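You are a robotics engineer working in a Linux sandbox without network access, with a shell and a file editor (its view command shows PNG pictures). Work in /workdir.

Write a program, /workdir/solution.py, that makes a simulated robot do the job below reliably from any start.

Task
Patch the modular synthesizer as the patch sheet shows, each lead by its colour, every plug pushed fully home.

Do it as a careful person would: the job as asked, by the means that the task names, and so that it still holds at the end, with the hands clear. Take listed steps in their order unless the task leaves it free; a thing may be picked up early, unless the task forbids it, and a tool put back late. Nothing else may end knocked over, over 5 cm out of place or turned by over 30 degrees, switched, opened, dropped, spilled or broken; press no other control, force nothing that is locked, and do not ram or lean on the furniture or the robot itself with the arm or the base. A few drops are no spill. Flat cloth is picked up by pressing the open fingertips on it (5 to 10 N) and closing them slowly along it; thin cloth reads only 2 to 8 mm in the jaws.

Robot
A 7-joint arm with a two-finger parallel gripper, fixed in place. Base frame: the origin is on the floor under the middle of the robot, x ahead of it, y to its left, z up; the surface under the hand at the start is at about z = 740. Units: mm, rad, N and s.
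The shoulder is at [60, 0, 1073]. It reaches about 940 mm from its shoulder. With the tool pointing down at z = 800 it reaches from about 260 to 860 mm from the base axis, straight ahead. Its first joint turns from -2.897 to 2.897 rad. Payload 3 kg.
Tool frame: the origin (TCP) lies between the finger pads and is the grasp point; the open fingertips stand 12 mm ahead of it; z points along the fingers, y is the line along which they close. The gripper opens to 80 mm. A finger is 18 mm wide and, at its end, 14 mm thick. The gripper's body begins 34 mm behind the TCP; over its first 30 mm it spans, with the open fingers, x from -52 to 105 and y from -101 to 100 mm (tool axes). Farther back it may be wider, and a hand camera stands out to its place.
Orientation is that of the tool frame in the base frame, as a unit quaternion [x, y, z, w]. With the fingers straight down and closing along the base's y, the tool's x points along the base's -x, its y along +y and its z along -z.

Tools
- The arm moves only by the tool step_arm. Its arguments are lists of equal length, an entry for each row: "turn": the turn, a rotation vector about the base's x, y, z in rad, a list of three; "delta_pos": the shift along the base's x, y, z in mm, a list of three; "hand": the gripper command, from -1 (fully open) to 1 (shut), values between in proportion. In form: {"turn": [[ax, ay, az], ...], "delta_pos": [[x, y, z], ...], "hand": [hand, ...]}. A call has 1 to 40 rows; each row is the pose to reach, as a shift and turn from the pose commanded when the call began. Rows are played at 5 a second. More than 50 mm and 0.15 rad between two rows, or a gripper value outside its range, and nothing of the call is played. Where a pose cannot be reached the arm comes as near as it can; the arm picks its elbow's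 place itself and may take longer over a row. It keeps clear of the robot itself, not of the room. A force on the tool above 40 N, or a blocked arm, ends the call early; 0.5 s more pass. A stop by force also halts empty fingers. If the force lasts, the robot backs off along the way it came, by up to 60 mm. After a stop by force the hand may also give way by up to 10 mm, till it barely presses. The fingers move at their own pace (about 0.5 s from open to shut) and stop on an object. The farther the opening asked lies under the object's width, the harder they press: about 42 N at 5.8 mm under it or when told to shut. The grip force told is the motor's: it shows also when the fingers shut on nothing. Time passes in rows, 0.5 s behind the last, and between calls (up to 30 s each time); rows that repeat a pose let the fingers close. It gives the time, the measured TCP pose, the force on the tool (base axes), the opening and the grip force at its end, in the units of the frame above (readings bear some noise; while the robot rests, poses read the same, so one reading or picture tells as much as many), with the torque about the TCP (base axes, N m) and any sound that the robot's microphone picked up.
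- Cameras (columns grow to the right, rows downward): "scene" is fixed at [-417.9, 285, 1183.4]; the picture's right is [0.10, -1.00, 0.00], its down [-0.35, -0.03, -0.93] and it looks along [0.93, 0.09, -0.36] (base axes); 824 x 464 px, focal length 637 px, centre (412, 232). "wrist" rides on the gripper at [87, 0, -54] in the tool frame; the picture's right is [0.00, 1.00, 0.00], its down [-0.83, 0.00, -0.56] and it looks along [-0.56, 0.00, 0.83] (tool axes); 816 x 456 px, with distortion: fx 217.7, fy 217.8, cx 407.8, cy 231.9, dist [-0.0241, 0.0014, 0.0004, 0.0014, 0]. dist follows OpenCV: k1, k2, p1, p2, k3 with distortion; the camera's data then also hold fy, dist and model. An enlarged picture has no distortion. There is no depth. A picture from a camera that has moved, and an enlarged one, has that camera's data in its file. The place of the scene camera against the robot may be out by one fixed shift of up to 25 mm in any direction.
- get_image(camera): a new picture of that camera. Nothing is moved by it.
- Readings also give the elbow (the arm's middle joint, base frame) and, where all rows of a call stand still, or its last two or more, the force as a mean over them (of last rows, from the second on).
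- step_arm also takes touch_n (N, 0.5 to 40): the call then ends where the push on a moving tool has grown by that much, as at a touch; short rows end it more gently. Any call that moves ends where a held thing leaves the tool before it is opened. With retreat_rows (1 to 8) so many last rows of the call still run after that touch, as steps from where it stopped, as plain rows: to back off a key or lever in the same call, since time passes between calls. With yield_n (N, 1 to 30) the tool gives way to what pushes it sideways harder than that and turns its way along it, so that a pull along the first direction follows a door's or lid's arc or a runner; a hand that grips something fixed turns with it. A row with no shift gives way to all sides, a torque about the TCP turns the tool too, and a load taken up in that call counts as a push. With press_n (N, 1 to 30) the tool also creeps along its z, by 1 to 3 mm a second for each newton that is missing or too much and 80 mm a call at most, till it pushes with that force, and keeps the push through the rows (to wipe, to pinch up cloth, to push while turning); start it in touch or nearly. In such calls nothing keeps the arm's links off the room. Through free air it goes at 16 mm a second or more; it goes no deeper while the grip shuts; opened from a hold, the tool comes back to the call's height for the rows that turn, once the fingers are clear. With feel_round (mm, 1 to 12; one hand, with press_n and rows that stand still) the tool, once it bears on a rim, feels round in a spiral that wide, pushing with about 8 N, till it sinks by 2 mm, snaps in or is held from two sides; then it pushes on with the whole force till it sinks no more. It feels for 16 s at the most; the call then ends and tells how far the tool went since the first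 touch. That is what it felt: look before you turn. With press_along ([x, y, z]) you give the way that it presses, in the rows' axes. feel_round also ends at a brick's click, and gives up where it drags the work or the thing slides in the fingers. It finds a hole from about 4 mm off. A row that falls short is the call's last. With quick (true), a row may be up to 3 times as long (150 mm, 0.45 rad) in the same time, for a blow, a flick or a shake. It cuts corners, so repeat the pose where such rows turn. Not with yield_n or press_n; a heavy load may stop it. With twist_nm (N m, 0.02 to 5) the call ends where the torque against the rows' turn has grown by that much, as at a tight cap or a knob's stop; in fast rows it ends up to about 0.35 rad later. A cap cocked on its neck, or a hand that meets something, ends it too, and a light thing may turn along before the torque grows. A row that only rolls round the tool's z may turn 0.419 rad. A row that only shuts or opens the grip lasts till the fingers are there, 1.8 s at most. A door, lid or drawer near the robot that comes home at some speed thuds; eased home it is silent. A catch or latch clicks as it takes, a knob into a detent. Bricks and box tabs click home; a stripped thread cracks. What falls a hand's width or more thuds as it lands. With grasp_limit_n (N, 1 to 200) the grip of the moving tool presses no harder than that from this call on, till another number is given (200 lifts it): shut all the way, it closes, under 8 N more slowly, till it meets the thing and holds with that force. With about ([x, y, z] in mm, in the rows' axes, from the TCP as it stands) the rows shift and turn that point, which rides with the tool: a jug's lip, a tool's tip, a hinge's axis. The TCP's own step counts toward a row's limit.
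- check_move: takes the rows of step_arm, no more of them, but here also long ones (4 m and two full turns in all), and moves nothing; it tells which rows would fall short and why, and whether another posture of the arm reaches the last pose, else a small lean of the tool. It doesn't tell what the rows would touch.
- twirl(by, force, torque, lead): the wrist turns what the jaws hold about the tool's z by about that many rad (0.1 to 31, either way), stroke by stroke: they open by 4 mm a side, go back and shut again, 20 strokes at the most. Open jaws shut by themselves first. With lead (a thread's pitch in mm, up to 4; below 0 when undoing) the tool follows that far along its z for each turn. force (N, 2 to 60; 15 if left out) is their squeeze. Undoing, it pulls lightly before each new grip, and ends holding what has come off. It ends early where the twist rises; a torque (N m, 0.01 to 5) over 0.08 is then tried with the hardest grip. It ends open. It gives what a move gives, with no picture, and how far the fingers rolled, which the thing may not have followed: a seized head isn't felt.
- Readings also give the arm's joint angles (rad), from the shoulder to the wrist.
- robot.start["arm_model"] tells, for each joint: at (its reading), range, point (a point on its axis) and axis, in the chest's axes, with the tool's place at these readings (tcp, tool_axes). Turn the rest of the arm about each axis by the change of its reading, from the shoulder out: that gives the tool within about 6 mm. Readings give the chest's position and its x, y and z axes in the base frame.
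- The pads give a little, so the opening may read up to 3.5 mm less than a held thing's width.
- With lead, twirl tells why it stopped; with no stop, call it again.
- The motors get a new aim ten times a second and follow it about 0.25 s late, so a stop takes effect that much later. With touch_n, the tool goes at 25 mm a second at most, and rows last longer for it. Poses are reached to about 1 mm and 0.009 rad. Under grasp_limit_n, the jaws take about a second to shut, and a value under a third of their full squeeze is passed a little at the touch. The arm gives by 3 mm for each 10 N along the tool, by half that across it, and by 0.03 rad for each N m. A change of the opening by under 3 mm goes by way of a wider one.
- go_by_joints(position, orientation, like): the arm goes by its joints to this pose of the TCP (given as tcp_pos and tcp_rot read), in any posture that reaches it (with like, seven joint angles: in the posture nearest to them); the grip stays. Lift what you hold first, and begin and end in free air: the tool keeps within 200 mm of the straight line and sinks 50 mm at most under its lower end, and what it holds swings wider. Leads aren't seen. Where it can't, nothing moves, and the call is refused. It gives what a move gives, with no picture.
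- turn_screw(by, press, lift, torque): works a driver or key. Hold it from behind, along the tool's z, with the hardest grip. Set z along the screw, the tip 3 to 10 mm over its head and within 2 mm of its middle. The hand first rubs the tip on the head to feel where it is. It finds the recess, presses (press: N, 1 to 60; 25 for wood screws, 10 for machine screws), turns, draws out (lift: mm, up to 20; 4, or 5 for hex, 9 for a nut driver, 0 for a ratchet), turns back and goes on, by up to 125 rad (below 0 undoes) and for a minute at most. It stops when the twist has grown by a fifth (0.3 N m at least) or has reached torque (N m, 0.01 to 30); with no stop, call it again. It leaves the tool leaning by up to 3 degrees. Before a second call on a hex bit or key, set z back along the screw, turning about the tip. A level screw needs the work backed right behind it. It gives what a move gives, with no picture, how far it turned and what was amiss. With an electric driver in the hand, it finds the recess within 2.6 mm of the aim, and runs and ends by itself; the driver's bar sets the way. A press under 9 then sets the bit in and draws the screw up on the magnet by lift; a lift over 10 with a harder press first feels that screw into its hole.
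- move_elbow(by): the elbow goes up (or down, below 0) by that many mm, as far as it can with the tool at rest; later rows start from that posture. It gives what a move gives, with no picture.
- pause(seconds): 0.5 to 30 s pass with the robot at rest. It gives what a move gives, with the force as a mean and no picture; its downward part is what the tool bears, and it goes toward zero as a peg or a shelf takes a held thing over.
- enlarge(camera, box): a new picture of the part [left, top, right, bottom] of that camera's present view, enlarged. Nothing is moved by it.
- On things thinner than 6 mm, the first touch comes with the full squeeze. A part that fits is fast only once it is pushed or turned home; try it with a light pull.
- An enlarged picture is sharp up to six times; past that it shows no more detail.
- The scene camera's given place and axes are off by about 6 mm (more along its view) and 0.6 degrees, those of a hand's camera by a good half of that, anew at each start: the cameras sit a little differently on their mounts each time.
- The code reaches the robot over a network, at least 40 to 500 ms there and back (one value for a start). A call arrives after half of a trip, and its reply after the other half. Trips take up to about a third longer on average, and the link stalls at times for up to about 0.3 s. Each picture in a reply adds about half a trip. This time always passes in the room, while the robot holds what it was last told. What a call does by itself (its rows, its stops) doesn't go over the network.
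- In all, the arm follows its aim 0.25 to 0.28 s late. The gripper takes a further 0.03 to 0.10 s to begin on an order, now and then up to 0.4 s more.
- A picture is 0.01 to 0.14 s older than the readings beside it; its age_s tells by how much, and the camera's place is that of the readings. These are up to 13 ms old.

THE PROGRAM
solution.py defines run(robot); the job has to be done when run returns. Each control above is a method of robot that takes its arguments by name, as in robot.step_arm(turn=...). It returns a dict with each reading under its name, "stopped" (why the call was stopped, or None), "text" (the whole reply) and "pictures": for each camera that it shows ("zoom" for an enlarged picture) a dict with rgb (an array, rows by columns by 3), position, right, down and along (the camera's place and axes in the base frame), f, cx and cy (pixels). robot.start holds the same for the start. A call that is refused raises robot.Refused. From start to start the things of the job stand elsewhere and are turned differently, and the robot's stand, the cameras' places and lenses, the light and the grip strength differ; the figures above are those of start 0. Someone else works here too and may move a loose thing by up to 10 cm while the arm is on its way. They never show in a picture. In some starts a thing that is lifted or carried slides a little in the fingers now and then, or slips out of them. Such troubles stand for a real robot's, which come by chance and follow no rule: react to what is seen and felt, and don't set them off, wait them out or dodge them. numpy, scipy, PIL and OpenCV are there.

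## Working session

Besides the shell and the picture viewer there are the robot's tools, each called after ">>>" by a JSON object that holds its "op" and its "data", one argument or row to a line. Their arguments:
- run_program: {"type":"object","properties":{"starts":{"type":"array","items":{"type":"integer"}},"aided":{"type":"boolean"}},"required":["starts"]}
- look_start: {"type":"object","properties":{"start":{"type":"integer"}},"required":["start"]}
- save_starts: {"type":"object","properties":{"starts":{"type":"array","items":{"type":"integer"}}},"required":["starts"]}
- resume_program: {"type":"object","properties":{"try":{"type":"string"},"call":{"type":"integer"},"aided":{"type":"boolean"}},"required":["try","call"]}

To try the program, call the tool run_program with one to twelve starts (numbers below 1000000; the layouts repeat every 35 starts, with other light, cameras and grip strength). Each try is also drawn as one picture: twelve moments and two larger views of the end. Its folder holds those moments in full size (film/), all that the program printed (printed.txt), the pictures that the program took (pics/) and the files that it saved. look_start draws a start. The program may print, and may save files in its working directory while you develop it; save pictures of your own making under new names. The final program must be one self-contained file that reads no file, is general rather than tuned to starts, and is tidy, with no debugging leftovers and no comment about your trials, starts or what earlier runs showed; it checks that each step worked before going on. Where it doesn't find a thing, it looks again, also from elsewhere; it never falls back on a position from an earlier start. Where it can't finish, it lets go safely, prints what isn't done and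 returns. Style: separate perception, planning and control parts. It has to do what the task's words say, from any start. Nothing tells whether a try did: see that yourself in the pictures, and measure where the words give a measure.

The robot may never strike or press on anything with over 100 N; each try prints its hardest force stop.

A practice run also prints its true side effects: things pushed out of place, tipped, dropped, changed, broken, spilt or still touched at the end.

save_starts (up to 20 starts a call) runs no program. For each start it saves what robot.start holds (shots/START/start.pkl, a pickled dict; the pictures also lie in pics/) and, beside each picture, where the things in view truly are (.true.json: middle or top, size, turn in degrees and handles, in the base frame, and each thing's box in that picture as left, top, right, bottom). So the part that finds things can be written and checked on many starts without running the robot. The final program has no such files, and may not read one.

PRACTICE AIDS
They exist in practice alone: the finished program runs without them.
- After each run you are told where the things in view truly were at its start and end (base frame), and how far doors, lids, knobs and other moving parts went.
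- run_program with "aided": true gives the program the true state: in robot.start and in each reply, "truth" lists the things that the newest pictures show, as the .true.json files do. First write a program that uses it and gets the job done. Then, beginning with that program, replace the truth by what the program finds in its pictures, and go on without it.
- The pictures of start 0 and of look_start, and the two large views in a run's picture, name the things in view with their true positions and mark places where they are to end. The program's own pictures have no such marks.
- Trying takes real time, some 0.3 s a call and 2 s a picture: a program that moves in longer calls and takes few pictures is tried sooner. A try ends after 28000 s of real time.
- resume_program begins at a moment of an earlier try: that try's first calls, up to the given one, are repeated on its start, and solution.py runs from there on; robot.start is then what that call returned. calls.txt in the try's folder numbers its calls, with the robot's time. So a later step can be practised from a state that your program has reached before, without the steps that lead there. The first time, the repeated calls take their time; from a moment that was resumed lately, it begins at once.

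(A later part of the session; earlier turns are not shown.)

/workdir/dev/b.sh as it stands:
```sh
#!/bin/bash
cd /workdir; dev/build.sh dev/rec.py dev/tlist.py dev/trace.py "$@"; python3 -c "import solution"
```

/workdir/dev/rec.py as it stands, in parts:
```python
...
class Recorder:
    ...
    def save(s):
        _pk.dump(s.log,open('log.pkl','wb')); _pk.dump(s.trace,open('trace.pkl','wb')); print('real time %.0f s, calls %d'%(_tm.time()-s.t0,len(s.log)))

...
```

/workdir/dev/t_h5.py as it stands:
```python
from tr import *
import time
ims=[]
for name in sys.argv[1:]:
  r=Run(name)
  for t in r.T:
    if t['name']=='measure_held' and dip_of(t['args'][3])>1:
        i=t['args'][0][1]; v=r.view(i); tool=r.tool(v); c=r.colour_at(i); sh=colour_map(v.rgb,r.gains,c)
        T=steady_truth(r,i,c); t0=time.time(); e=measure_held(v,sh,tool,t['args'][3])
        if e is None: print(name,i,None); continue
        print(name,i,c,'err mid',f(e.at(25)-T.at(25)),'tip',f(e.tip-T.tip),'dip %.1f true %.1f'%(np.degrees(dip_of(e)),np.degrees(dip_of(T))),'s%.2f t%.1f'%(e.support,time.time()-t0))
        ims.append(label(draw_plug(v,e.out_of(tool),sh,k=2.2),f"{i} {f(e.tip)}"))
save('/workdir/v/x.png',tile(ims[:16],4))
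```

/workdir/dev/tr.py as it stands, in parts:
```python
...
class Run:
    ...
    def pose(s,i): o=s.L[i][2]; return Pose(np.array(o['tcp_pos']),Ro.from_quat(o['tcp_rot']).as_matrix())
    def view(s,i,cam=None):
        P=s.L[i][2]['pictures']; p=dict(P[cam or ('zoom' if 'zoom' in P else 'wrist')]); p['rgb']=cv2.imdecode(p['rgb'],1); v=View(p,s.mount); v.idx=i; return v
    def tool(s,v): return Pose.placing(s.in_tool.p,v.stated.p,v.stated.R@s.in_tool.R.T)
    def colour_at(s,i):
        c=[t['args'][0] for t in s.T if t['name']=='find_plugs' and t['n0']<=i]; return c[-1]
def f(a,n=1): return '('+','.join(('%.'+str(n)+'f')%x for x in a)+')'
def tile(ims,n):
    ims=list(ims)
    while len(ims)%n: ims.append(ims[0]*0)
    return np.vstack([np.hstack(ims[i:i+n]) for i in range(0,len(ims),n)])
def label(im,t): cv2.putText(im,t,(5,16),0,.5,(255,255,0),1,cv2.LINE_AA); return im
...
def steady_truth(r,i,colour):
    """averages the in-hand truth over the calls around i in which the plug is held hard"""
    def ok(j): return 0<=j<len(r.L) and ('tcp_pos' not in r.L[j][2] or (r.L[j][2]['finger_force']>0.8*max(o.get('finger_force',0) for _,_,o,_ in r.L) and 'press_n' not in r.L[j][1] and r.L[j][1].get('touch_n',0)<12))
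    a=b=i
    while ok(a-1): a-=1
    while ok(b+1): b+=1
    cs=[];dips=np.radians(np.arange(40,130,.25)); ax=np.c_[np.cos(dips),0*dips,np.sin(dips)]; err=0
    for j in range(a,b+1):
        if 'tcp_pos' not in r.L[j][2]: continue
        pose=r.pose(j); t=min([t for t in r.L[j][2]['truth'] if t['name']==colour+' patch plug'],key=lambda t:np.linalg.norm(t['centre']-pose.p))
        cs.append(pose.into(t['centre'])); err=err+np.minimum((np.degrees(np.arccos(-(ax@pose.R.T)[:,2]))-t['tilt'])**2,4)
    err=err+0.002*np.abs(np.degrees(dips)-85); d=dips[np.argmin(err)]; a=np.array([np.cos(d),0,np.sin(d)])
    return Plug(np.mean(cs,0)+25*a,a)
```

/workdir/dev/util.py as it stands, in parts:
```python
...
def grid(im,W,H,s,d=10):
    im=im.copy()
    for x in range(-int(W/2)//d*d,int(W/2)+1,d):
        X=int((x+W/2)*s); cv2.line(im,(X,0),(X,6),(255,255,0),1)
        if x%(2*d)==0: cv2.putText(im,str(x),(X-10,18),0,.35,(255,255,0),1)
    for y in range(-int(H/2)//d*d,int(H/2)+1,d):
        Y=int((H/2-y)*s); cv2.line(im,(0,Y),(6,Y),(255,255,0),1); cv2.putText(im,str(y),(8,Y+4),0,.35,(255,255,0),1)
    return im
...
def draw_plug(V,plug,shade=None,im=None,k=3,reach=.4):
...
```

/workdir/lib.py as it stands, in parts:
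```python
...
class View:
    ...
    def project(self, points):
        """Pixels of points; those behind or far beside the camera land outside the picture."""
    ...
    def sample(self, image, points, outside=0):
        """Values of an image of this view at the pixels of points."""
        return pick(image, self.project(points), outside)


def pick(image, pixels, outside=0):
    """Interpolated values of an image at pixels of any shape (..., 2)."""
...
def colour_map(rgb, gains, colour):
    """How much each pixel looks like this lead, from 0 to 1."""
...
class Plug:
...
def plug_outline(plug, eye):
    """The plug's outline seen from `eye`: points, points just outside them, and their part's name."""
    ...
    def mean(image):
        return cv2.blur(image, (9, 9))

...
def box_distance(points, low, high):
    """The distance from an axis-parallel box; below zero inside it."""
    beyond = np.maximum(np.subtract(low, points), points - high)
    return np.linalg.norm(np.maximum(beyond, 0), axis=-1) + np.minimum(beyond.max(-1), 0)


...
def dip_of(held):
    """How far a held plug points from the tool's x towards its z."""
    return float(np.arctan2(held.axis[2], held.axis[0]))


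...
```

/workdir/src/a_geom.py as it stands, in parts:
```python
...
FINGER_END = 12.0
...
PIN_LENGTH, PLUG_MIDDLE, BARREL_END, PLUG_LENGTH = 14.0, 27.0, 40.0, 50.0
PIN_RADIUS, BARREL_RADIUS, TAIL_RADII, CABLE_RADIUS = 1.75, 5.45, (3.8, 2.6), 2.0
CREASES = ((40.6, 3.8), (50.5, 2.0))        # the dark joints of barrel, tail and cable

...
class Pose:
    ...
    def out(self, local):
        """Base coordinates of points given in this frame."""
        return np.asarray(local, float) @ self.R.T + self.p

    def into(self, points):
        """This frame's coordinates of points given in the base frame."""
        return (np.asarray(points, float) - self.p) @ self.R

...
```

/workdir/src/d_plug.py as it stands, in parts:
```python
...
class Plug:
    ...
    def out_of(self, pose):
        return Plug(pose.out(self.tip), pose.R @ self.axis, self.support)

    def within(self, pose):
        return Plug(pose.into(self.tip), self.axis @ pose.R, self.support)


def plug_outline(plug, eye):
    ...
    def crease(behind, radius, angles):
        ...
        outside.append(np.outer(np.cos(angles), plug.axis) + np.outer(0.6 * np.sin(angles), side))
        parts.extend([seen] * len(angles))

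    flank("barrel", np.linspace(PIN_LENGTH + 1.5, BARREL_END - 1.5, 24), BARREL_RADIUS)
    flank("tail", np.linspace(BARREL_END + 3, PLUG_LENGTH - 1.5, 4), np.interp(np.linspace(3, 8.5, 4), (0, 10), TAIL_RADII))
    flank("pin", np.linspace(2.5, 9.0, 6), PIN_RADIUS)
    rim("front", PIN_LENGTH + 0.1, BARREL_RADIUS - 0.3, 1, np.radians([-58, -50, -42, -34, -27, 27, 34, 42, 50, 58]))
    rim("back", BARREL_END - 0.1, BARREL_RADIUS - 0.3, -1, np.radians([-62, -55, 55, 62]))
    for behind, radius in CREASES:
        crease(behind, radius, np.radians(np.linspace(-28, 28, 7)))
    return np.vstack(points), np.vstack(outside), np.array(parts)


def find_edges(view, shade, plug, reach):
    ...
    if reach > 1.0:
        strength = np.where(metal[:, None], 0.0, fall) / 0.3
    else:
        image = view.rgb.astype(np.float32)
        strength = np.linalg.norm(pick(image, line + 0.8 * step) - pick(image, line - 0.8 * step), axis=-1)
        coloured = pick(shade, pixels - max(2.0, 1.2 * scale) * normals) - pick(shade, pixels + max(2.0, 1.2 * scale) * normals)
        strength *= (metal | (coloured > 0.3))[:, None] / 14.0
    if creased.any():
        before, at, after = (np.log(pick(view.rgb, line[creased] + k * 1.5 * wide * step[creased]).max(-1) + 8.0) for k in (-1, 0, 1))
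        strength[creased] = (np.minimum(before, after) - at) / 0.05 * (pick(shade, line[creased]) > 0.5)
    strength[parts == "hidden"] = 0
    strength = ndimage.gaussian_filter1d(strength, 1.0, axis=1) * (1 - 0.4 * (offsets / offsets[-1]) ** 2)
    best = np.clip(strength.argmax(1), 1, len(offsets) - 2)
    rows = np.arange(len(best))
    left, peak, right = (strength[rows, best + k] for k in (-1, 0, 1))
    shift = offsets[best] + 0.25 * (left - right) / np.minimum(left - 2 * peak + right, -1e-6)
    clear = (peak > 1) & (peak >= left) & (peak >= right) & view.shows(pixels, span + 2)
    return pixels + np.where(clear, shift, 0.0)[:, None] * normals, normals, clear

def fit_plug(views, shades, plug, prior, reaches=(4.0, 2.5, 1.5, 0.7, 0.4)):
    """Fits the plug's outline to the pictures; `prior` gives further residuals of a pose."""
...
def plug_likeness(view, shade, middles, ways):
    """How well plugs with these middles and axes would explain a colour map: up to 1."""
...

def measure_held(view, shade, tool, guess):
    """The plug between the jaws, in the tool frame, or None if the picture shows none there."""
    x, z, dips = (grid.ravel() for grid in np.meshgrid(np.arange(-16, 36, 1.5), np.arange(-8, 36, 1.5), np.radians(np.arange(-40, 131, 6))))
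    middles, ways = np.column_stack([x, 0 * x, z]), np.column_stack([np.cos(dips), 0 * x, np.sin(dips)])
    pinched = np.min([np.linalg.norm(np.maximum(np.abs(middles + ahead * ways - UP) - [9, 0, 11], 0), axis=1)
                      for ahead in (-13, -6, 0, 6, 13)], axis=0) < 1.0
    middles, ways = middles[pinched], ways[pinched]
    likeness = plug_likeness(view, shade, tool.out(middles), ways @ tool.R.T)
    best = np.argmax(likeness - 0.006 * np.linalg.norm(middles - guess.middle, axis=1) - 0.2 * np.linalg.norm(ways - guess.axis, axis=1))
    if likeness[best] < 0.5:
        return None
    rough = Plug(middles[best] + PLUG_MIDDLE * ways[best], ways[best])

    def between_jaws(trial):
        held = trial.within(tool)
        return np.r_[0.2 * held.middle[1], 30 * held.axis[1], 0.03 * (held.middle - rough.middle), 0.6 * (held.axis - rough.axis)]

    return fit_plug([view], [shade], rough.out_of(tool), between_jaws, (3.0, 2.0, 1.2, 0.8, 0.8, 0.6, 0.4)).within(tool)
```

View /workdir/v/x.png

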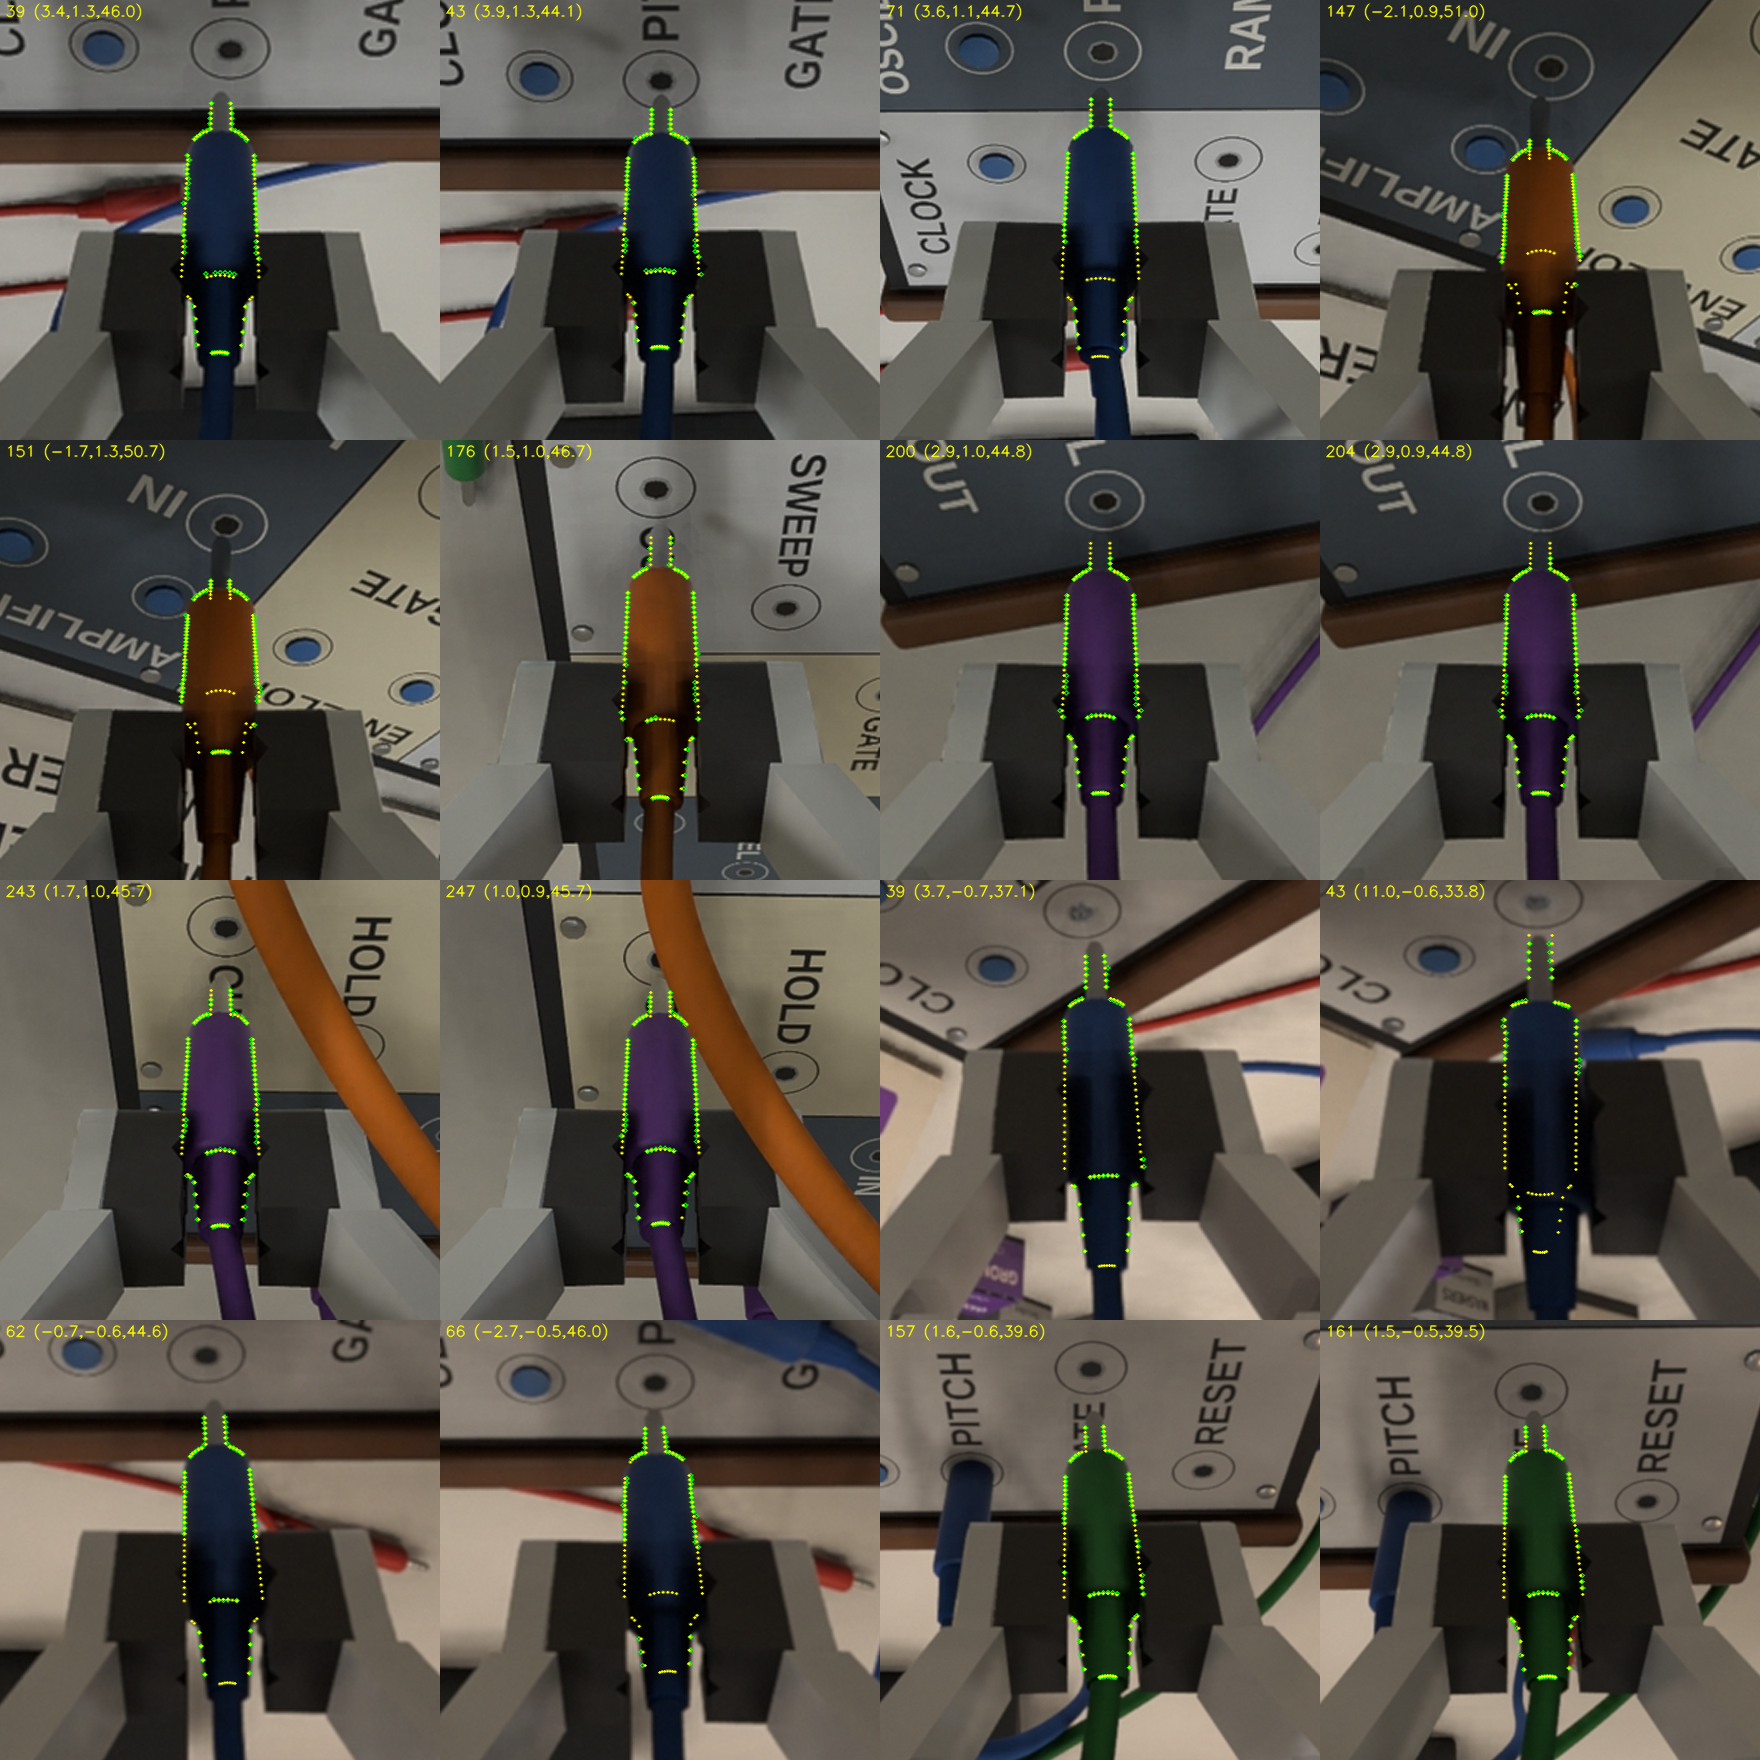

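```bash
cd /workdir && python3 - <<'EOF'
s=open('src/d_plug.py').read()
old=s[s.index("def measure_held"):]
new='''def spot_held(view, shade, tool, guess):
    """The rough pose of the plug between the jaws, in the tool frame, from where its colour ends and from its creases."""
    eye, aside = tool.into(view.pose.p) * [1, 0, 1], np.arange(-10.0, 10.1, 0.25)
    sights = np.arange(-30.0, 42.0, 0.1) / 110 + np.radians(45)

    def rays(angles):
        return np.stack([-np.sin(angles), 0 * angles, np.cos(angles)], -1)

    def sight_of(points):
        return np.arctan2(eye[0] - points[:, 0], points[:, 2] - eye[2])

    strip = tool.out(eye + 110 * rays(sights)[:, None] + np.outer(aside, [0, 1, 0]))
    colour = view.sample(shade, strip)
    middle = max(aside[np.abs(aside) < 3], key=lambda y: colour.sum(0) @ np.interp(np.abs(aside - y), (4, 7, 9), (1, -1, 0)))
    core, wide = (np.abs(aside - middle) < half for half in (0.9, 4.0))
    line, full = colour[:, core].mean(1), ndimage.uniform_filter1d(colour[:, wide].mean(1), 81, origin=-40)
    starts = (np.roll(line, -8) - np.roll(line, 8)) * full
    front = 8 + np.argmax(ndimage.uniform_filter1d(starts, 17)[8:-8])
    if starts[front] < 0.4:
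        return None
    light = ndimage.gaussian_filter1d(np.log(view.sample(view.rgb, strip[:, core]).max(-1) + 8.0).mean(1), 1.0)

    dips, ranges = (grid.ravel() for grid in np.meshgrid(np.radians(np.arange(-40, 125, 0.5)), np.arange(75.0, 140.0, 1.5)))
    ways, near = rays(dips - np.pi / 2), rays(dips - np.pi)
    from_behind = ways @ rays(sights[front]) > 0
    edge = eye + ranges[:, None] * rays(sights[front]) + [0, middle, 0]
    tips = edge + PIN_LENGTH * ways - np.where(from_behind, BARREL_RADIUS - 0.5, PIN_RADIUS)[:, None] * near
    middles = tips - PLUG_MIDDLE * ways
    scores = plug_likeness(view, shade, tool.out(middles), ways @ tool.R.T)
    for behind, radius, width in CREASES:
        span = round(width / 0.1)
        valley = (np.roll(light, span) + np.roll(light, -span)) / 2 - light
        points = tips - behind * ways + radius * near
        visible = np.sum((points - eye) * ways, axis=1) > -5
        scores += visible * 0.35 * (np.tanh(np.interp(sight_of(points), sights, valley) / 0.1) - 0.3)
    scores -= 0.1 * np.min([box_distance(tips - behind * ways, [-9, -9, -10], [9, 9, FINGER_END]) for behind in (15, 27, 39)], axis=0).clip(0)
    best = np.argmax(scores - 0.012 * np.linalg.norm(middles - guess.middle, axis=1) - 0.3 * np.linalg.norm(ways - guess.axis, axis=1))
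    return Plug(tips[best], ways[best])


def measure_held(view, shade, tool, guess):
    """The plug between the jaws, in the tool frame, or None if the picture shows none there."""
    rough = spot_held(view, shade, tool, guess)
    if rough is None:
        return None

    def between_jaws(trial):
        held = trial.within(tool)
        return np.r_[30 * held.axis[1], 0.02 * (held.middle - rough.middle), 0.6 * (held.axis - rough.axis)]

    return fit_plug([view], [shade], rough.out_of(tool), between_jaws, (1.2, 0.9, 0.7, 0.5, 0.4)).within(tool)

'''
s=s.replace(old,new)
s=s.replace('''    for behind, radius in CREASES:
        crease(behind, radius, np.radians(np.linspace(-28, 28, 7)))''','''    for behind, radius, _ in CREASES:
        crease(behind, radius, np.radians(np.linspace(-28, 28, 7)))''')
s=s.replace('''        before, at, after = (np.log(pick(view.rgb, line[creased] + k * 1.5 * wide * step[creased]).max(-1) + 8.0) for k in (-1, 0, 1))
        strength[creased] = (np.minimum(before, after) - at) / 0.05 * (pick(shade, line[creased]) > 0.5)
''','''        across = max(1.2, 0.55 * scale) * step[creased]
        before, at, after = (np.log(pick(view.rgb, line[creased] + k * across).max(-1) + 8.0) for k in (-1, 0, 1))
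        strength[creased] = ((before + after) / 2 - at) / 0.03
''')
open('src/d_plug.py','w').write(s)
s=open('src/a_geom.py').read()
s=s.replace("CREASES = ((40.6, 3.8), (50.5, 2.0))        # the dark joints of barrel, tail and cable","CREASES = ((40.6, 3.8, 0.9), (50.5, 2.0, 0.5))      # the dark joints at both ends of the tail, and their widths")
open('src/a_geom.py','w').write(s)
s=open('dev/tr.py').read()
s=s.replace("np.arccos(-(ax@pose.R.T)[:,2]))-t['tilt'])**2,4)","np.arccos(np.clip(-(ax@pose.R.T)[:,2],-1,1)))-t['tilt'])**2,30)")
s=s.replace("np.arange(40,130,.25)","np.arange(-30,130,.25)").replace("    err=err+0.002*np.abs(np.degrees(dips)-85)","    err=err+0.004*np.abs(np.degrees(dips)-75)")
s=s.replace("    a=b=i\n","    a=b=i\n    if not ok(i-1): a=b=i-1\n")
open('dev/tr.py','w').write(s)
EOF
dev/b.sh; sed -i 's/ and dip_of(t\[.args.\]\[3\])>1//' dev/t_h5.py; python3 dev/t_h5.py 012_start0 012_start8 2>&1 | grep -v Warn
```

```text
012_start0 33 blue err mid (-1.6,0.9,0.7) tip (-1.6,0.8,2.6) dip 4.4 true 0.0 s0.58 t0.1
012_start0 39 blue err mid (-0.8,1.4,0.5) tip (-1.0,1.5,0.5) dip 87.2 true 86.8 s0.83 t0.1
012_start0 43 blue err mid (-0.1,1.3,-0.4) tip (-1.0,1.4,-0.4) dip 88.8 true 86.8 s0.83 t0.1
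012_start0 65 blue err mid (-1.4,1.3,0.5) tip (-1.4,1.5,0.7) dip -3.8 true -4.2 s0.56 t0.1
012_start0 71 blue err mid (-1.0,1.0,-0.1) tip (-1.9,1.0,-0.1) dip 87.9 true 85.8 s0.84 t0.1
012_start0 89 red err mid (-1.9,1.4,0.7) tip (-1.9,1.6,1.1) dip -0.5 true -1.2 s0.64 t0.1
012_start0 114 green err mid (2.2,1.2,-0.3) tip (1.6,1.1,5.8) dip 12.0 true -2.0 s0.26 t0.1
012_start0 141 orange err mid (-1.1,1.3,0.3) tip (-1.1,1.0,0.2) dip -0.4 true -0.2 s0.72 t0.1
012_start0 147 orange err mid (-1.3,1.0,0.5) tip (-2.2,1.0,0.8) dip 77.5 true 75.2 s0.75 t0.1
012_start0 151 orange err mid (-0.8,1.1,0.2) tip (-1.6,1.3,0.4) dip 77.1 true 75.2 s0.78 t0.1
012_start0 170 orange err mid (-1.6,0.8,0.3) tip (-1.6,0.5,0.5) dip 6.4 true 6.0 s0.69 t0.1
012_start0 176 orange err mid (-1.4,0.7,0.9) tip (-1.8,0.7,1.0) dip 84.3 true 83.5 s0.83 t0.1
012_start0 194 purple err mid (-1.1,0.8,0.5) tip (-1.1,0.6,0.2) dip -0.6 true 0.2 s0.69 t0.1
012_start0 200 purple err mid (-1.0,1.1,0.2) tip (-1.3,1.0,0.2) dip 86.3 true 85.8 s0.88 t0.1
012_start0 204 purple err mid (-0.9,1.0,0.1) tip (-1.2,1.0,0.1) dip 86.4 true 85.8 s0.85 t0.1
012_start0 237 purple err mid (-0.7,1.4,0.5) tip (-0.7,1.2,0.3) dip -0.4 true 0.2 s0.68 t0.1
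012_start0 243 purple err mid (-1.5,1.0,0.8) tip (-1.6,1.1,0.8) dip 89.4 true 89.2 s0.89 t0.1
012_start0 247 purple err mid (-1.6,1.0,0.7) tip (-2.2,0.9,0.7) dip 90.5 true 89.2 s0.91 t0.1
012_start8 33 blue err mid (-1.7,-1.0,1.6) tip (-1.7,-0.9,1.7) dip -9.7 true -10.0 s0.28 t0.1
012_start8 39 blue err mid (0.1,-1.1,-0.0) tip (-0.6,-1.1,0.1) dip 79.2 true 77.8 s0.67 t0.1
012_start8 43 blue err mid (0.4,-1.0,-0.3) tip (-0.4,-1.0,-0.1) dip 79.6 true 77.8 s0.61 t0.1
012_start8 56 blue err mid (-1.1,-0.6,-0.5) tip (-2.4,-0.6,6.7) dip 18.5 true 1.8 s0.51 t0.1
012_start8 62 blue err mid (-0.1,-0.6,-0.1) tip (-1.4,-0.6,-0.0) dip 89.0 true 86.0 s0.68 t0.1
012_start8 66 blue err mid (-0.1,-0.6,0.5) tip (-0.4,-0.6,0.5) dip 86.6 true 86.0 s0.70 t0.1
012_start8 95 blue err mid (-0.8,-0.7,1.9) tip (-1.5,-0.9,3.1) dip 30.5 true 27.2 s0.54 t0.1
012_start8 127 green err mid (-1.7,-0.9,1.8) tip (-1.7,-0.5,1.9) dip -0.7 true -0.8 s0.56 t0.1
012_start8 151 green err mid (-2.0,-1.1,1.0) tip (-2.0,-0.8,1.2) dip 10.2 true 9.7 s0.62 t0.1
012_start8 157 green err mid (1.0,-0.7,-0.8) tip (-0.7,-0.6,-0.8) dip 94.2 true 90.2 s0.76 t0.1
012_start8 161 green err mid (1.3,-0.7,-1.0) tip (-0.6,-0.5,-1.1) dip 94.5 true 90.2 s0.77 t0.1
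012_start8 184 orange err mid (7.5,-0.6,-5.8) tip (7.2,-0.6,-8.1) dip -10.3 true -5.0 s0.43 t0.1
```

```bash
cd /workdir && cat > dev/t_h6.py <<'EOF'
from tr import *
ims=[]
for a in sys.argv[1:]:
  name,i=a.split(':'); r=Run(name); i=int(i)
  for t in r.T:
    if t['name']=='measure_held' and t['args'][0][1]==i:
        v=r.view(i); tool=r.tool(v); c=r.colour_at(i); sh=colour_map(v.rgb,r.gains,c); g=t['args'][3]
        T=steady_truth(r,i,c); e=measure_held(v,sh,tool,g); s=spot_held(v,sh,tool,g)
        print(a,*[(f(p.tip),round(np.degrees(dip_of(p)))) for p in (T,g,s,e) if p])
        ims.append(label(draw_plug(v,(e or g).out_of(tool),sh,k=2.2),f"{i}"))
save('/workdir/v/x.png',tile(ims,4))
EOF
python3 dev/t_h6.py 012_start0:114 012_start8:56 012_start8:184 012_start8:33
```

```text
012_start0:114 ('(34.9,0.0,5.5)', -2) ('(35.1,0.0,5.9)', -4) ('(35.8,1.0,-0.5)', -18) ('(36.6,1.2,11.3)', 12)
012_start8:56 ('(37.6,-0.2,11.3)', 2) ('(37.3,-0.0,10.7)', 1) ('(37.1,0.2,11.7)', 2) ('(35.2,-0.8,18.0)', 18)
012_start8:184 ('(36.2,-0.1,8.3)', -5) ('(36.9,-0.0,10.4)', -1) ('(35.3,0.8,10.9)', -2) ('(43.4,-0.7,0.2)', -10)
012_start8:33 ('(30.7,0.4,4.3)', -10) ('(31.6,-0.0,6.6)', -7) ('(31.1,0.0,1.8)', -20) ('(29.0,-0.6,6.0)', -10)
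```

View /workdir/v/x.png

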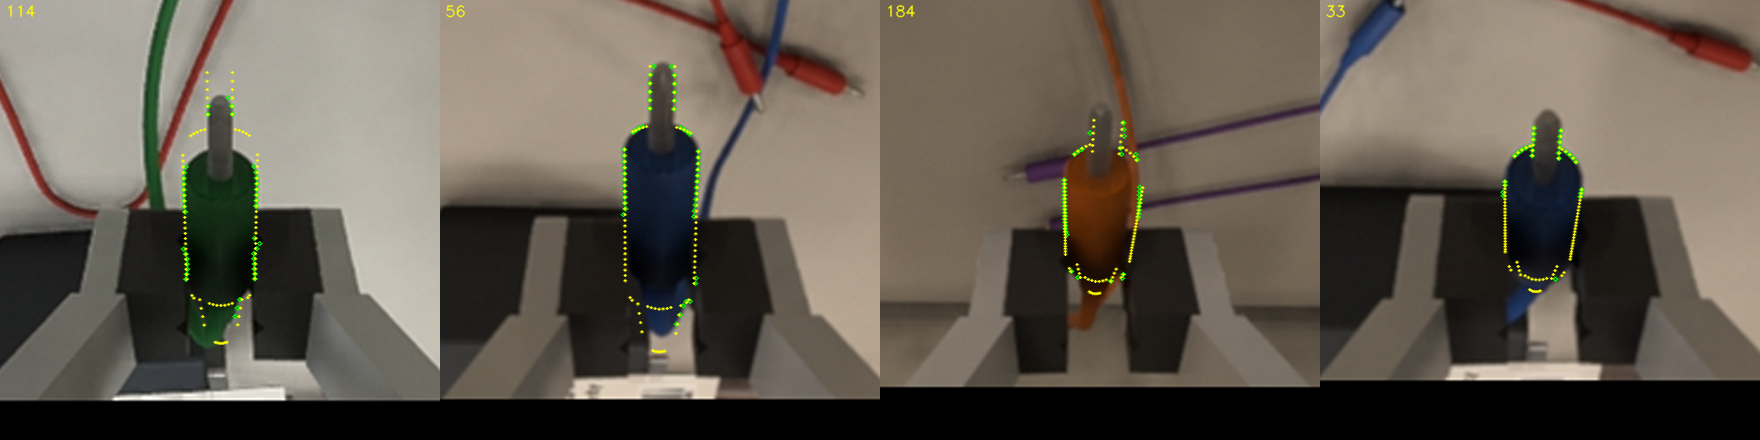

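```bash
cd /workdir && grep -v '^$' runs/012_start8/printed.txt | grep -v "spot_plugs\|measure_held\|plug_in\|plan_roll" | cut -c1-170 | sed 's/s0.00//g' | head -100
```

```text
#2 t2 seek_panel -> [511.4,161.,792.]
#19 t22 calibrate -> [[513.2,156.7,792.1] [-5.2,-0.8,6.4,0.,0.,0.] 0.03]
#21 t27 survey -> None
#25 t37 measure_loose -> P[-281.6,48.6,-47.2][0.17,-0.99,0.0]s0.85
#25 t37 measure_loose -> P[-326.8,41.,-47.6][0.17,-0.99,-0.01]s0.74
#25 t37 find_plugs blue 0 -> [[P[-281.6,48.6,-47.2][0.17,-0.99,0.0]s0.85 P[-326.8,41.,-47.6][0.17,-0.99,-0.01]s0.74] []]
#25 t37 plan_grasp -> G(c0.6,o29,roll3,pitch0,P[36.5,0.,9.2][1.0,0.0,0.01])
#25 t37 plan_grasp -> G(c3.5,o48,roll3,pitch-10,P[31.3,0.,7.1][0.99,0.0,-0.11])
#27 t42 measure_loose -> P[-326.8,41.,-46.9][0.17,-0.99,0.0]s0.75
#27 t42 plan_grasp -> G(c3.5,o48,roll3,pitch-10,P[31.6,0.,6.4][0.99,0.0,-0.13])
#31 t50 close_on -> None | held P[31.6,-0.,6.6][0.99,0.0,-0.13] gap 9.6 F [-1.,1.7,0.5]
#37 t63 stand_upright blue 0 -> None | held P[4.6,-0.7,34.4][0.09,-0.0,1.0] gap 10.3 F [0.,0.1,-0.4]
#39 t66 line_up blue 0 -> [-146.9,9.9,37.5] | held P[3.8,-0.7,37.1][0.18,0.0,0.98]s0.65 gap 10.3 F [-0.6,-0.2,1.]
#43 t71 line_up blue 0 -> [-130.6,-4.1,20.9] | held P[12.4,-0.9,29.4][0.95,-0.02,0.3]s0.47 gap 10.3 F [0.8,0.1,-0.1]
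blue: the plug is not upright in the jaws
#48 t78 measure_loose -> P[-253.1,110.4,-47.][0.15,0.99,-0.02]s0.94
#48 t78 measure_loose -> P[-185.8,-7.9,12.4][-0.87,-0.47,0.14]s0.18
#48 t78 find_plugs blue 0 -> [[P[-253.1,110.4,-47.][0.15,0.99,-0.02]s0.94] []]
#48 t78 plan_grasp -> G(c1.1,o19,roll9,pitch0,P[37.4,0.,10.6][1.0,-0.0,0.02])
#50 t85 measure_loose -> P[-253.2,110.4,-46.9][0.15,0.99,-0.01]s0.83
#50 t85 plan_grasp -> G(c1.2,o19,roll9,pitch0,P[37.3,0.,10.5][1.0,-0.0,0.01])
#54 t92 close_on -> None | held P[37.3,-0.,10.7][1.0,-0.0,0.01] gap 9.7 F [0.2,0.1,0.]
#60 t106 stand_upright blue 0 -> None | held P[2.7,-0.7,43.][0.09,0.0,1.0] gap 9.9 F [-0.1,-0.4,0.]
#62 t109 line_up blue 0 -> [-145.4,12.5,44.6] | held P[0.7,-0.7,44.3][0.09,-0.0,1.0]s0.68 gap 9.9 F [0.7,-0.2,0.1]
#66 t114 line_up blue 0 -> [-145.7,12.7,45.8] | held P[-0.3,-0.6,45.6][0.05,-0.0,1.0]s0.69 gap 9.9 F [0.2,-0.3,0.5]
#70 t128 press_home 0 -> None | held P[-0.3,-0.6,45.6][0.05,-0.0,1.0]s0.69 gap 9.9 F [-0.3,-0.8,0.9]
#73 t132 let_go -> None
#87 t155 measure_loose -> P[-111.,26.2,4.9][0.18,0.98,-0.02]s0.75
#87 t155 find_plugs blue 3 -> [[P[-111.,26.2,4.9][0.18,0.98,-0.02]s0.75] []]
#87 t155 plan_grasp -> G(c0.4,o22,roll0,pitch12,P[35.5,0.,16.5][0.97,0.0,0.22])
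#89 t162 measure_loose -> P[-111.,26.3,4.9][0.18,0.98,-0.02]s0.73
#89 t162 plan_grasp -> G(c0.5,o22,roll0,pitch12,P[35.5,0.,16.5][0.97,-0.0,0.22])
#93 t170 close_on -> None | held P[35.5,0.,16.6][0.97,-0.0,0.22] gap 10.4 F [-0.2,0.4,0.]
#96 t174 stand_upright blue 3 -> EXC | held P[32.2,-0.9,20.5][0.9,-0.01,0.43]s0.48 gap 10.4 F [-0.1,-0.2,0.6]
blue: the synthesizer is not where it was
#101 t184 measure_loose -> P[-308.5,-80.7,-47.2][-0.44,-0.9,-0.0]s0.78
#101 t184 measure_loose -> P[-315.2,-40.6,-50.6][-0.84,-0.5,-0.19]s0.65
#101 t184 find_plugs red 5 -> [[P[-308.5,-80.7,-47.2][-0.44,-0.9,-0.0]s0.78 P[-315.2,-40.6,-50.6][-0.84,-0.5,-0.19]s0.65] []]
#101 t184 plan_grasp -> G(c0.3,o29,roll0,pitch0,P[37.9,0.,7.2][1.0,0.0,0.0])
#101 t184 plan_grasp -> G(c0.2,o22,roll0,pitch0,P[37.,0.,13.6][0.98,0.0,0.19])
#103 t188 measure_loose -> P[-308.3,-80.7,-46.6][-0.44,-0.9,0.01]s0.76
#103 t188 plan_grasp -> G(c0.3,o29,roll0,pitch0,P[37.9,0.,6.6][1.0,0.0,-0.01])
#106 t192 close_on -> EXC
red: something is under the hand
#110 t199 measure_loose -> P[-308.6,-80.5,-47.1][-0.44,-0.9,-0.01]s0.88
#110 t199 measure_loose -> P[-315.7,-42.2,-49.5][-0.83,-0.53,-0.17]s0.74
#110 t199 find_plugs red 5 -> [[P[-308.6,-80.5,-47.1][-0.44,-0.9,-0.01]s0.88 P[-315.7,-42.2,-49.5][-0.83,-0.53,-0.17]s0.74] []]
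#110 t199 plan_grasp -> G(c0.4,o29,roll3,pitch0,P[37.,0.,9.1][1.0,0.0,0.03])
#110 t199 plan_grasp -> G(c0.2,o22,roll0,pitch0,P[37.4,0.,12.8][0.99,-0.0,0.17])
#112 t203 measure_loose -> P[-308.5,-80.5,-47.3][-0.44,-0.9,-0.01]s0.82
#112 t203 plan_grasp -> G(c0.4,o29,roll0,pitch0,P[37.8,0.,7.3][1.0,0.0,0.01])
#115 t208 close_on -> EXC
red: something is under the hand
#119 t215 measure_loose -> P[-111.6,-124.1,-46.9][-1.0,0.07,0.01]s0.76
#119 t215 find_plugs green 1 -> [[P[-111.6,-124.1,-46.9][-1.0,0.07,0.01]s0.76] []]
#119 t215 plan_grasp -> G(c2.2,o19,roll9,pitch0,P[36.5,0.,10.6][1.0,0.0,-0.01])
#121 t218 measure_loose -> P[-111.6,-124.2,-46.8][-1.0,0.06,0.02]s0.61
#121 t218 plan_grasp -> G(c2.2,o19,roll7,pitch0,P[37.2,0.,9.7][1.0,0.0,-0.02])
#125 t226 close_on -> None | held P[37.2,-0.,9.9][1.0,0.0,-0.02] gap 9.8 F [-0.1,0.5,-1.1]
#128 t232 stand_upright green 1 -> EXC | held P[36.5,0.,11.1][1.0,0.02,0.01]s0.68 gap 9.8 F [0.6,-0.3,0.4]
green: the synthesizer is not where it was
#143 t260 measure_loose -> P[-369.9,-45.9,-49.3][-0.96,-0.18,-0.2]s0.93
#143 t260 find_plugs green 1 -> [[P[-369.9,-45.9,-49.3][-0.96,-0.18,-0.2]s0.93] []]
#143 t260 plan_grasp -> G(c0.0,o22,roll0,pitch0,P[36.9,0.,13.8][0.98,0.0,0.2])
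#145 t265 measure_loose -> P[-370.,-46.,-49.3][-0.96,-0.19,-0.18]s0.87
#145 t265 plan_grasp -> G(c0.0,o22,roll0,pitch0,P[37.2,0.,13.2][0.98,0.0,0.18])
#149 t272 close_on -> None | held P[37.2,0.,13.8][0.98,0.0,0.18] gap 9.9 F [-0.1,-1.3,0.]
#155 t288 stand_upright green 1 -> None | held P[3.4,-0.6,41.7][0.09,-0.0,1.0] gap 10.1 F [0.2,-0.8,0.6]
#157 t291 line_up green 1 -> [-115.4,-15.,41.7] | held P[0.8,-0.7,41.5][-0.0,-0.01,1.0]s0.78 gap 10.1 F [0.2,-0.5,0.1]
#161 t296 line_up green 1 -> [-116.,-15.3,42.4] | held P[1.3,-0.5,41.][0.0,0.0,1.0]s0.75 gap 10.1 F [-1.1,-0.8,0.6]
#165 t306 press_home 1 -> None | held P[1.3,-0.5,41.][0.0,0.0,1.0]s0.75 gap 10.1 F [0.2,-0.2,0.5]
#168 t310 let_go -> None
#172 t315 measure_loose -> P[-16.4,-85.5,-45.1][0.99,-0.1,0.07]s0.76
#172 t315 find_plugs green 9 -> [[P[-16.4,-85.5,-45.1][0.99,-0.1,0.07]s0.76] []]
#172 t315 plan_grasp -> None
green: the hand has no room at the green plug
#176 t322 measure_loose -> P[250.4,-79.6,-48.2][-0.21,-0.98,-0.04]s0.84
#176 t322 measure_loose -> P[205.7,-69.1,-45.9][-0.21,-0.98,0.02]s0.76
#176 t322 find_plugs orange 12 -> [[P[250.4,-79.6,-48.2][-0.21,-0.98,-0.04]s0.84 P[205.7,-69.1,-45.9][-0.21,-0.98,0.02]s0.76] []]
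#176 t322 plan_grasp -> G(c1.2,o19,roll9,pitch0,P[36.6,0.,11.7][1.0,-0.0,0.04])
#176 t322 plan_grasp -> None
#178 t326 measure_loose -> P[250.6,-79.6,-46.5][-0.21,-0.98,0.01]s0.83
#178 t326 plan_grasp -> G(c1.4,o19,roll9,pitch0,P[36.9,0.,10.2][1.0,0.0,-0.01])
#182 t333 close_on -> None | held P[36.9,-0.,10.4][1.0,0.0,-0.01] gap 9.7 F [-0.2,0.6,-0.4]
#185 t340 stand_upright orange 12 -> EXC | held P[41.1,-0.6,-3.3][0.9,0.01,-0.44]s0.60 gap 9.7 F [-0.1,-1.5,3.2]
orange: the arm was stopped: stopped in row 7: the force on the tool passed its limit at 40 N (the readings are from after the stop); the commanded pose is now the measur
#190 t348 measure_loose -> P[185.,-63.5,-46.][-0.94,-0.34,-0.02]s0.44
#190 t348 measure_loose -> P[181.5,-48.3,-40.8][-0.98,0.06,-0.17]s0.60
#190 t348 measure_loose -> P[274.1,-46.7,-44.2][1.0,-0.04,0.03]s0.37
#190 t348 find_plugs orange 12 -> [[P[181.5,-48.3,-40.8][-0.98,0.06,-0.17]s0.60 P[185.,-63.5,-46.][-0.94,-0.34,-0.02]s0.44] []]
#190 t348 plan_grasp -> G(c0.2,o22,roll0,pitch0,P[37.5,0.,12.7][0.99,-0.0,0.17])
#190 t348 plan_grasp -> G(c0.5,o29,roll-5,pitch0,P[37.3,0.,9.2][1.0,-0.0,0.05])
#192 t355 measure_loose -> P[185.,-63.5,-46.][-0.94,-0.34,-0.03]s0.30
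#192 t355 plan_grasp -> G(c0.5,o29,roll-5,pitch0,P[37.3,0.,9.3][1.0,-0.0,0.05])
orange: the orange plug is not as it was seen
#196 t363 measure_loose -> P[352.6,-85.2,-47.3][0.26,-0.97,-0.02]s0.48
#196 t363 measure_loose -> P[396.5,-72.4,-46.9][0.25,-0.97,-0.0]s0.49
#196 t363 find_plugs purple 13 -> [[P[396.5,-72.4,-46.9][0.25,-0.97,-0.0]s0.49 P[352.6,-85.2,-47.3][0.26,-0.97,-0.02]s0.48] []]
#196 t363 plan_grasp -> G(c1.4,o37,roll-3,pitch0,P[35.,0.,7.6][1.0,0.0,-0.03])
#196 t363 plan_grasp -> G(c0.3,o22,roll0,pitch0,P[39.8,0.,7.3][1.0,0.0,0.02])
```

View /workdir/runs/012_start8/film.png

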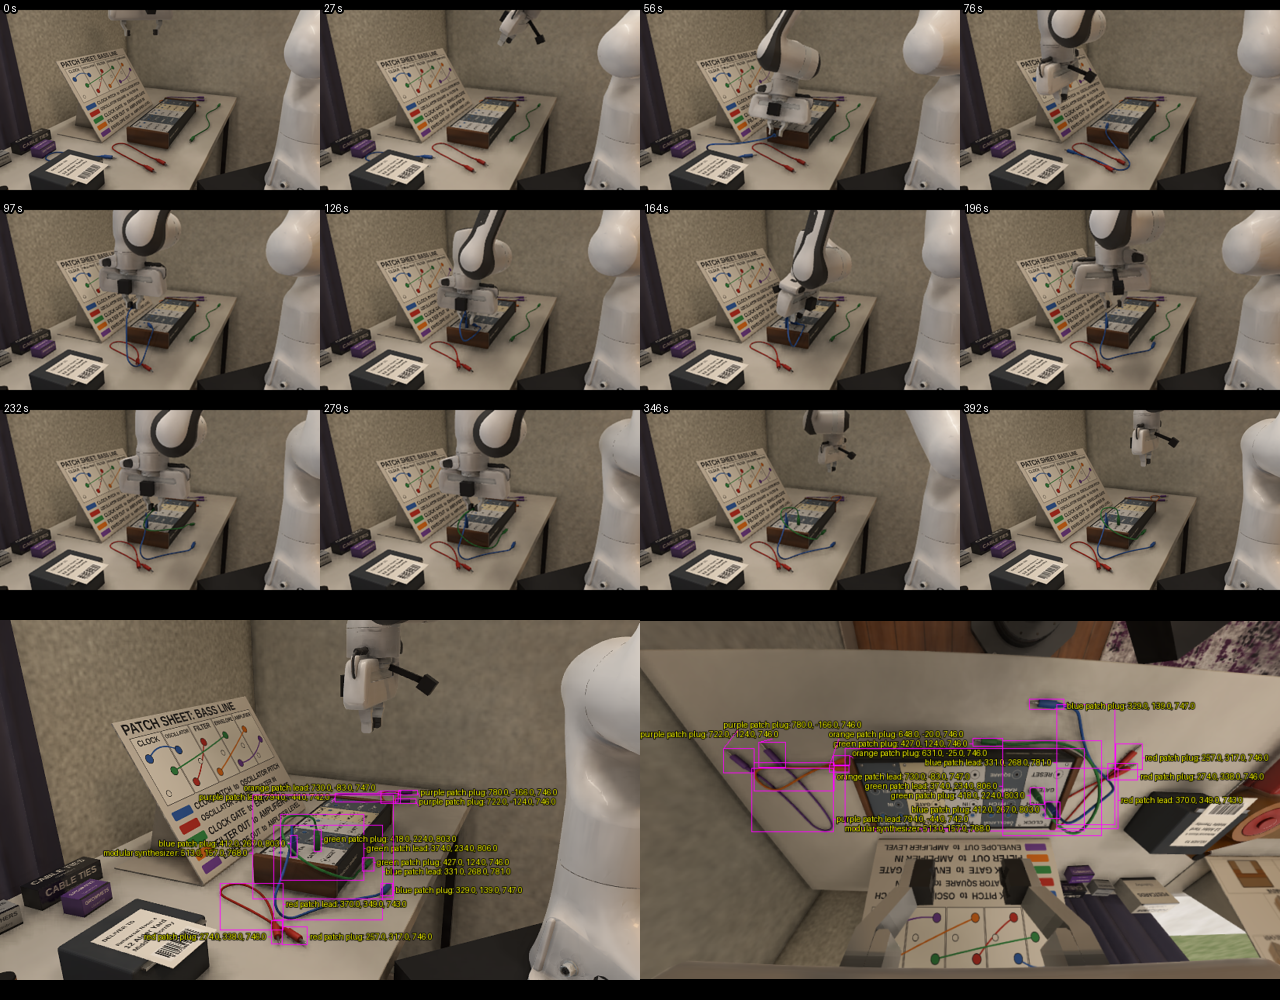

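```bash
cd /workdir && python3 dev/calls.py 012_start8 102-106 111-115 197-203 151-156 && cat > dev/t_pics.py <<'EOF'
from tr import *
ims=[]
for a in sys.argv[1:]:
    name,idx=a.split(':'); r=Run(name)
    for i in map(int,idx.split(',')):
        v=r.view(i); im=v.rgb.copy()
        for t in r.T:
            if t['name']=='measure_loose' and i in [x[1] for x in t['args'][0]] and t['n0']-1<=i+3:
                for p in v.project(plug_outline(t['res'],v.pose.p)[0]): cv2.circle(im,tuple((p*16).astype(int)),10,(255,255,0),-1,cv2.LINE_AA,4)
        ims.append(label(cv2.resize(im,(816,456)),f"{name} {i}"))
save('/workdir/v/x.png',tile(ims,2))
EOF
python3 dev/t_pics.py 012_start8:101,103,196,198
```

```text
102 t188 r8 d(28,-7,-133) h0.28  -> (-293.6,-47.1,-10.9) y-101 z(0,-0) F(-1,-1,0) g29.1/0  
103 enlarge
104 t189 r2 d(0,0,-12) h0.28  -> (-292.7,-46.5,-22.3) y-101 z(0,-0) F(0,-0,0) g29.1/0  |r(11.7,2.7,23.8)t90 z746 |r(-18.6,5.4,22.7)t81 z747
105 t191 r8 d(0,0,-21) h0.28 touch=2.5 -> (-291.6,-46.6,-33.3) y-101 z(0,-0) F(1,0,2) g29.1/0 stopped in row 6:  |r(11.9,3.8,12.8)t90 z746 |r(-18.4,6.5,11.7)t79 z747
106 t192 r2 d(0,0,30) h0.28  -> (-292.5,-46.1,-2.4) y-101 z(0,-0) F(0,-0,-0) g29.1/0  

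111 t203 r12 d(-0,-79,-132) h0.28  -> (-292.6,-48.9,-7.3) y-101 z(-3,0) F(-0,-1,0) g29.6/0  
112 enlarge
113 t205 r2 d(-0,1,-13) h0.28  -> (-291.2,-47.5,-21.2) y-101 z(0,-0) F(-0,-1,-0) g29.6/0  |r(11.0,4.2,24.9)t90 z746 |r(-18.5,7.7,23.8)t81 z747
114 t207 r8 d(0,0,-21) h0.28 touch=2.5 -> (-291.7,-47.1,-33.6) y-101 z(0,-0) F(0,-1,1) g29.6/0 stopped in row 6:  |r(10.6,3.1,12.5)t90 z746 |r(-18.4,5.7,11.4)t79 z747
115 t208 r2 d(0,0,30) h0.28  -> (-291.9,-47.6,-3.9) y-101 z(0,-0) F(-0,1,-0) g29.6/0  

197 t367 r8 d(43,-16,-131) h0.07  -> (387.5,-40.1,-8.2) y-46 z(2,2) F(0,-0,-0) g36.9/0 stops so far: 1, the hardest at 40 
198 enlarge
199 t369 r2 d(-0,0,-12) h0.07  -> (386.9,-40.1,-18.5) y-46 z(2,2) F(-0,-0,0) g36.9/0 stops so far: 1, the hardest at 40 |p(7.8,5.0,27.4)t90 z746
200 t371 r8 d(0,0,-21) h0.07 touch=2.5 -> (387.7,-39.3,-34.7) y-46 z(2,2) F(-0,0,2) g36.9/0 stops so far: 1, the hardest at 40 stopped in row 7:  |p(14.0,-0.6,11.5)t90 z746
201 t374 r1 d(0,0,0) h1.00 lim=20.0 -> (387.0,-39.3,-33.6) y-46 z(2,2) F(-2,1,3) g3.1/16 stops so far: 1, the hardest at 40 
202 t376 r3 d(0,0,25) h1.00  -> (386.7,-40.1,-10.4) y-46 z(2,2) F(0,0,1) g3.1/16 stops so far: 1, the hardest at 40 
203 t377 r1 d(0,0,0) h0.50  -> (386.8,-40.3,-10.3) y-46 z(2,2) F(-1,1,1) g20.5/0 stops so far: 1, the hardest at 40 

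151 enlarge
152 t281 r5 d(-6,-0,-93) h1.00  -> (-224.6,-45.1,12.0) y0 z(-1,0) F(-0,0,0) g9.9/17  |g(13.9,0.2,10.0)t80 z794
153 t282 r1 d(0,0,0) h1.00 lim=6.0 -> (-224.5,-45.3,12.2) y0 z(-1,0) F(0,1,-0) g10.6/7  |g(13.8,-0.0,10.2)t80 z794
154 t287 r19 d(41,0,25) h1.00 touch=10.0 -> (-183.7,-45.5,36.4) y0 z(0,0) F(-1,1,-1) g10.3/7  |g(2.5,-0.5,15.5)t0 z813
155 t288 r2 d(-8,-0,0) h1.00 lim=200.0 -> (-191.4,-45.4,36.3) y0 z(0,-0) F(1,-0,1) g10.1/28  |g(2.4,-0.1,15.4)t0 z813
156 t291 r10 d(77,29,18) h1.00  -> (-114.1,-15.2,52.8) y0 z(-4,-0) F(0,-0,0) g10.1/27  |g(2.5,0.4,14.8)t5 z830
```

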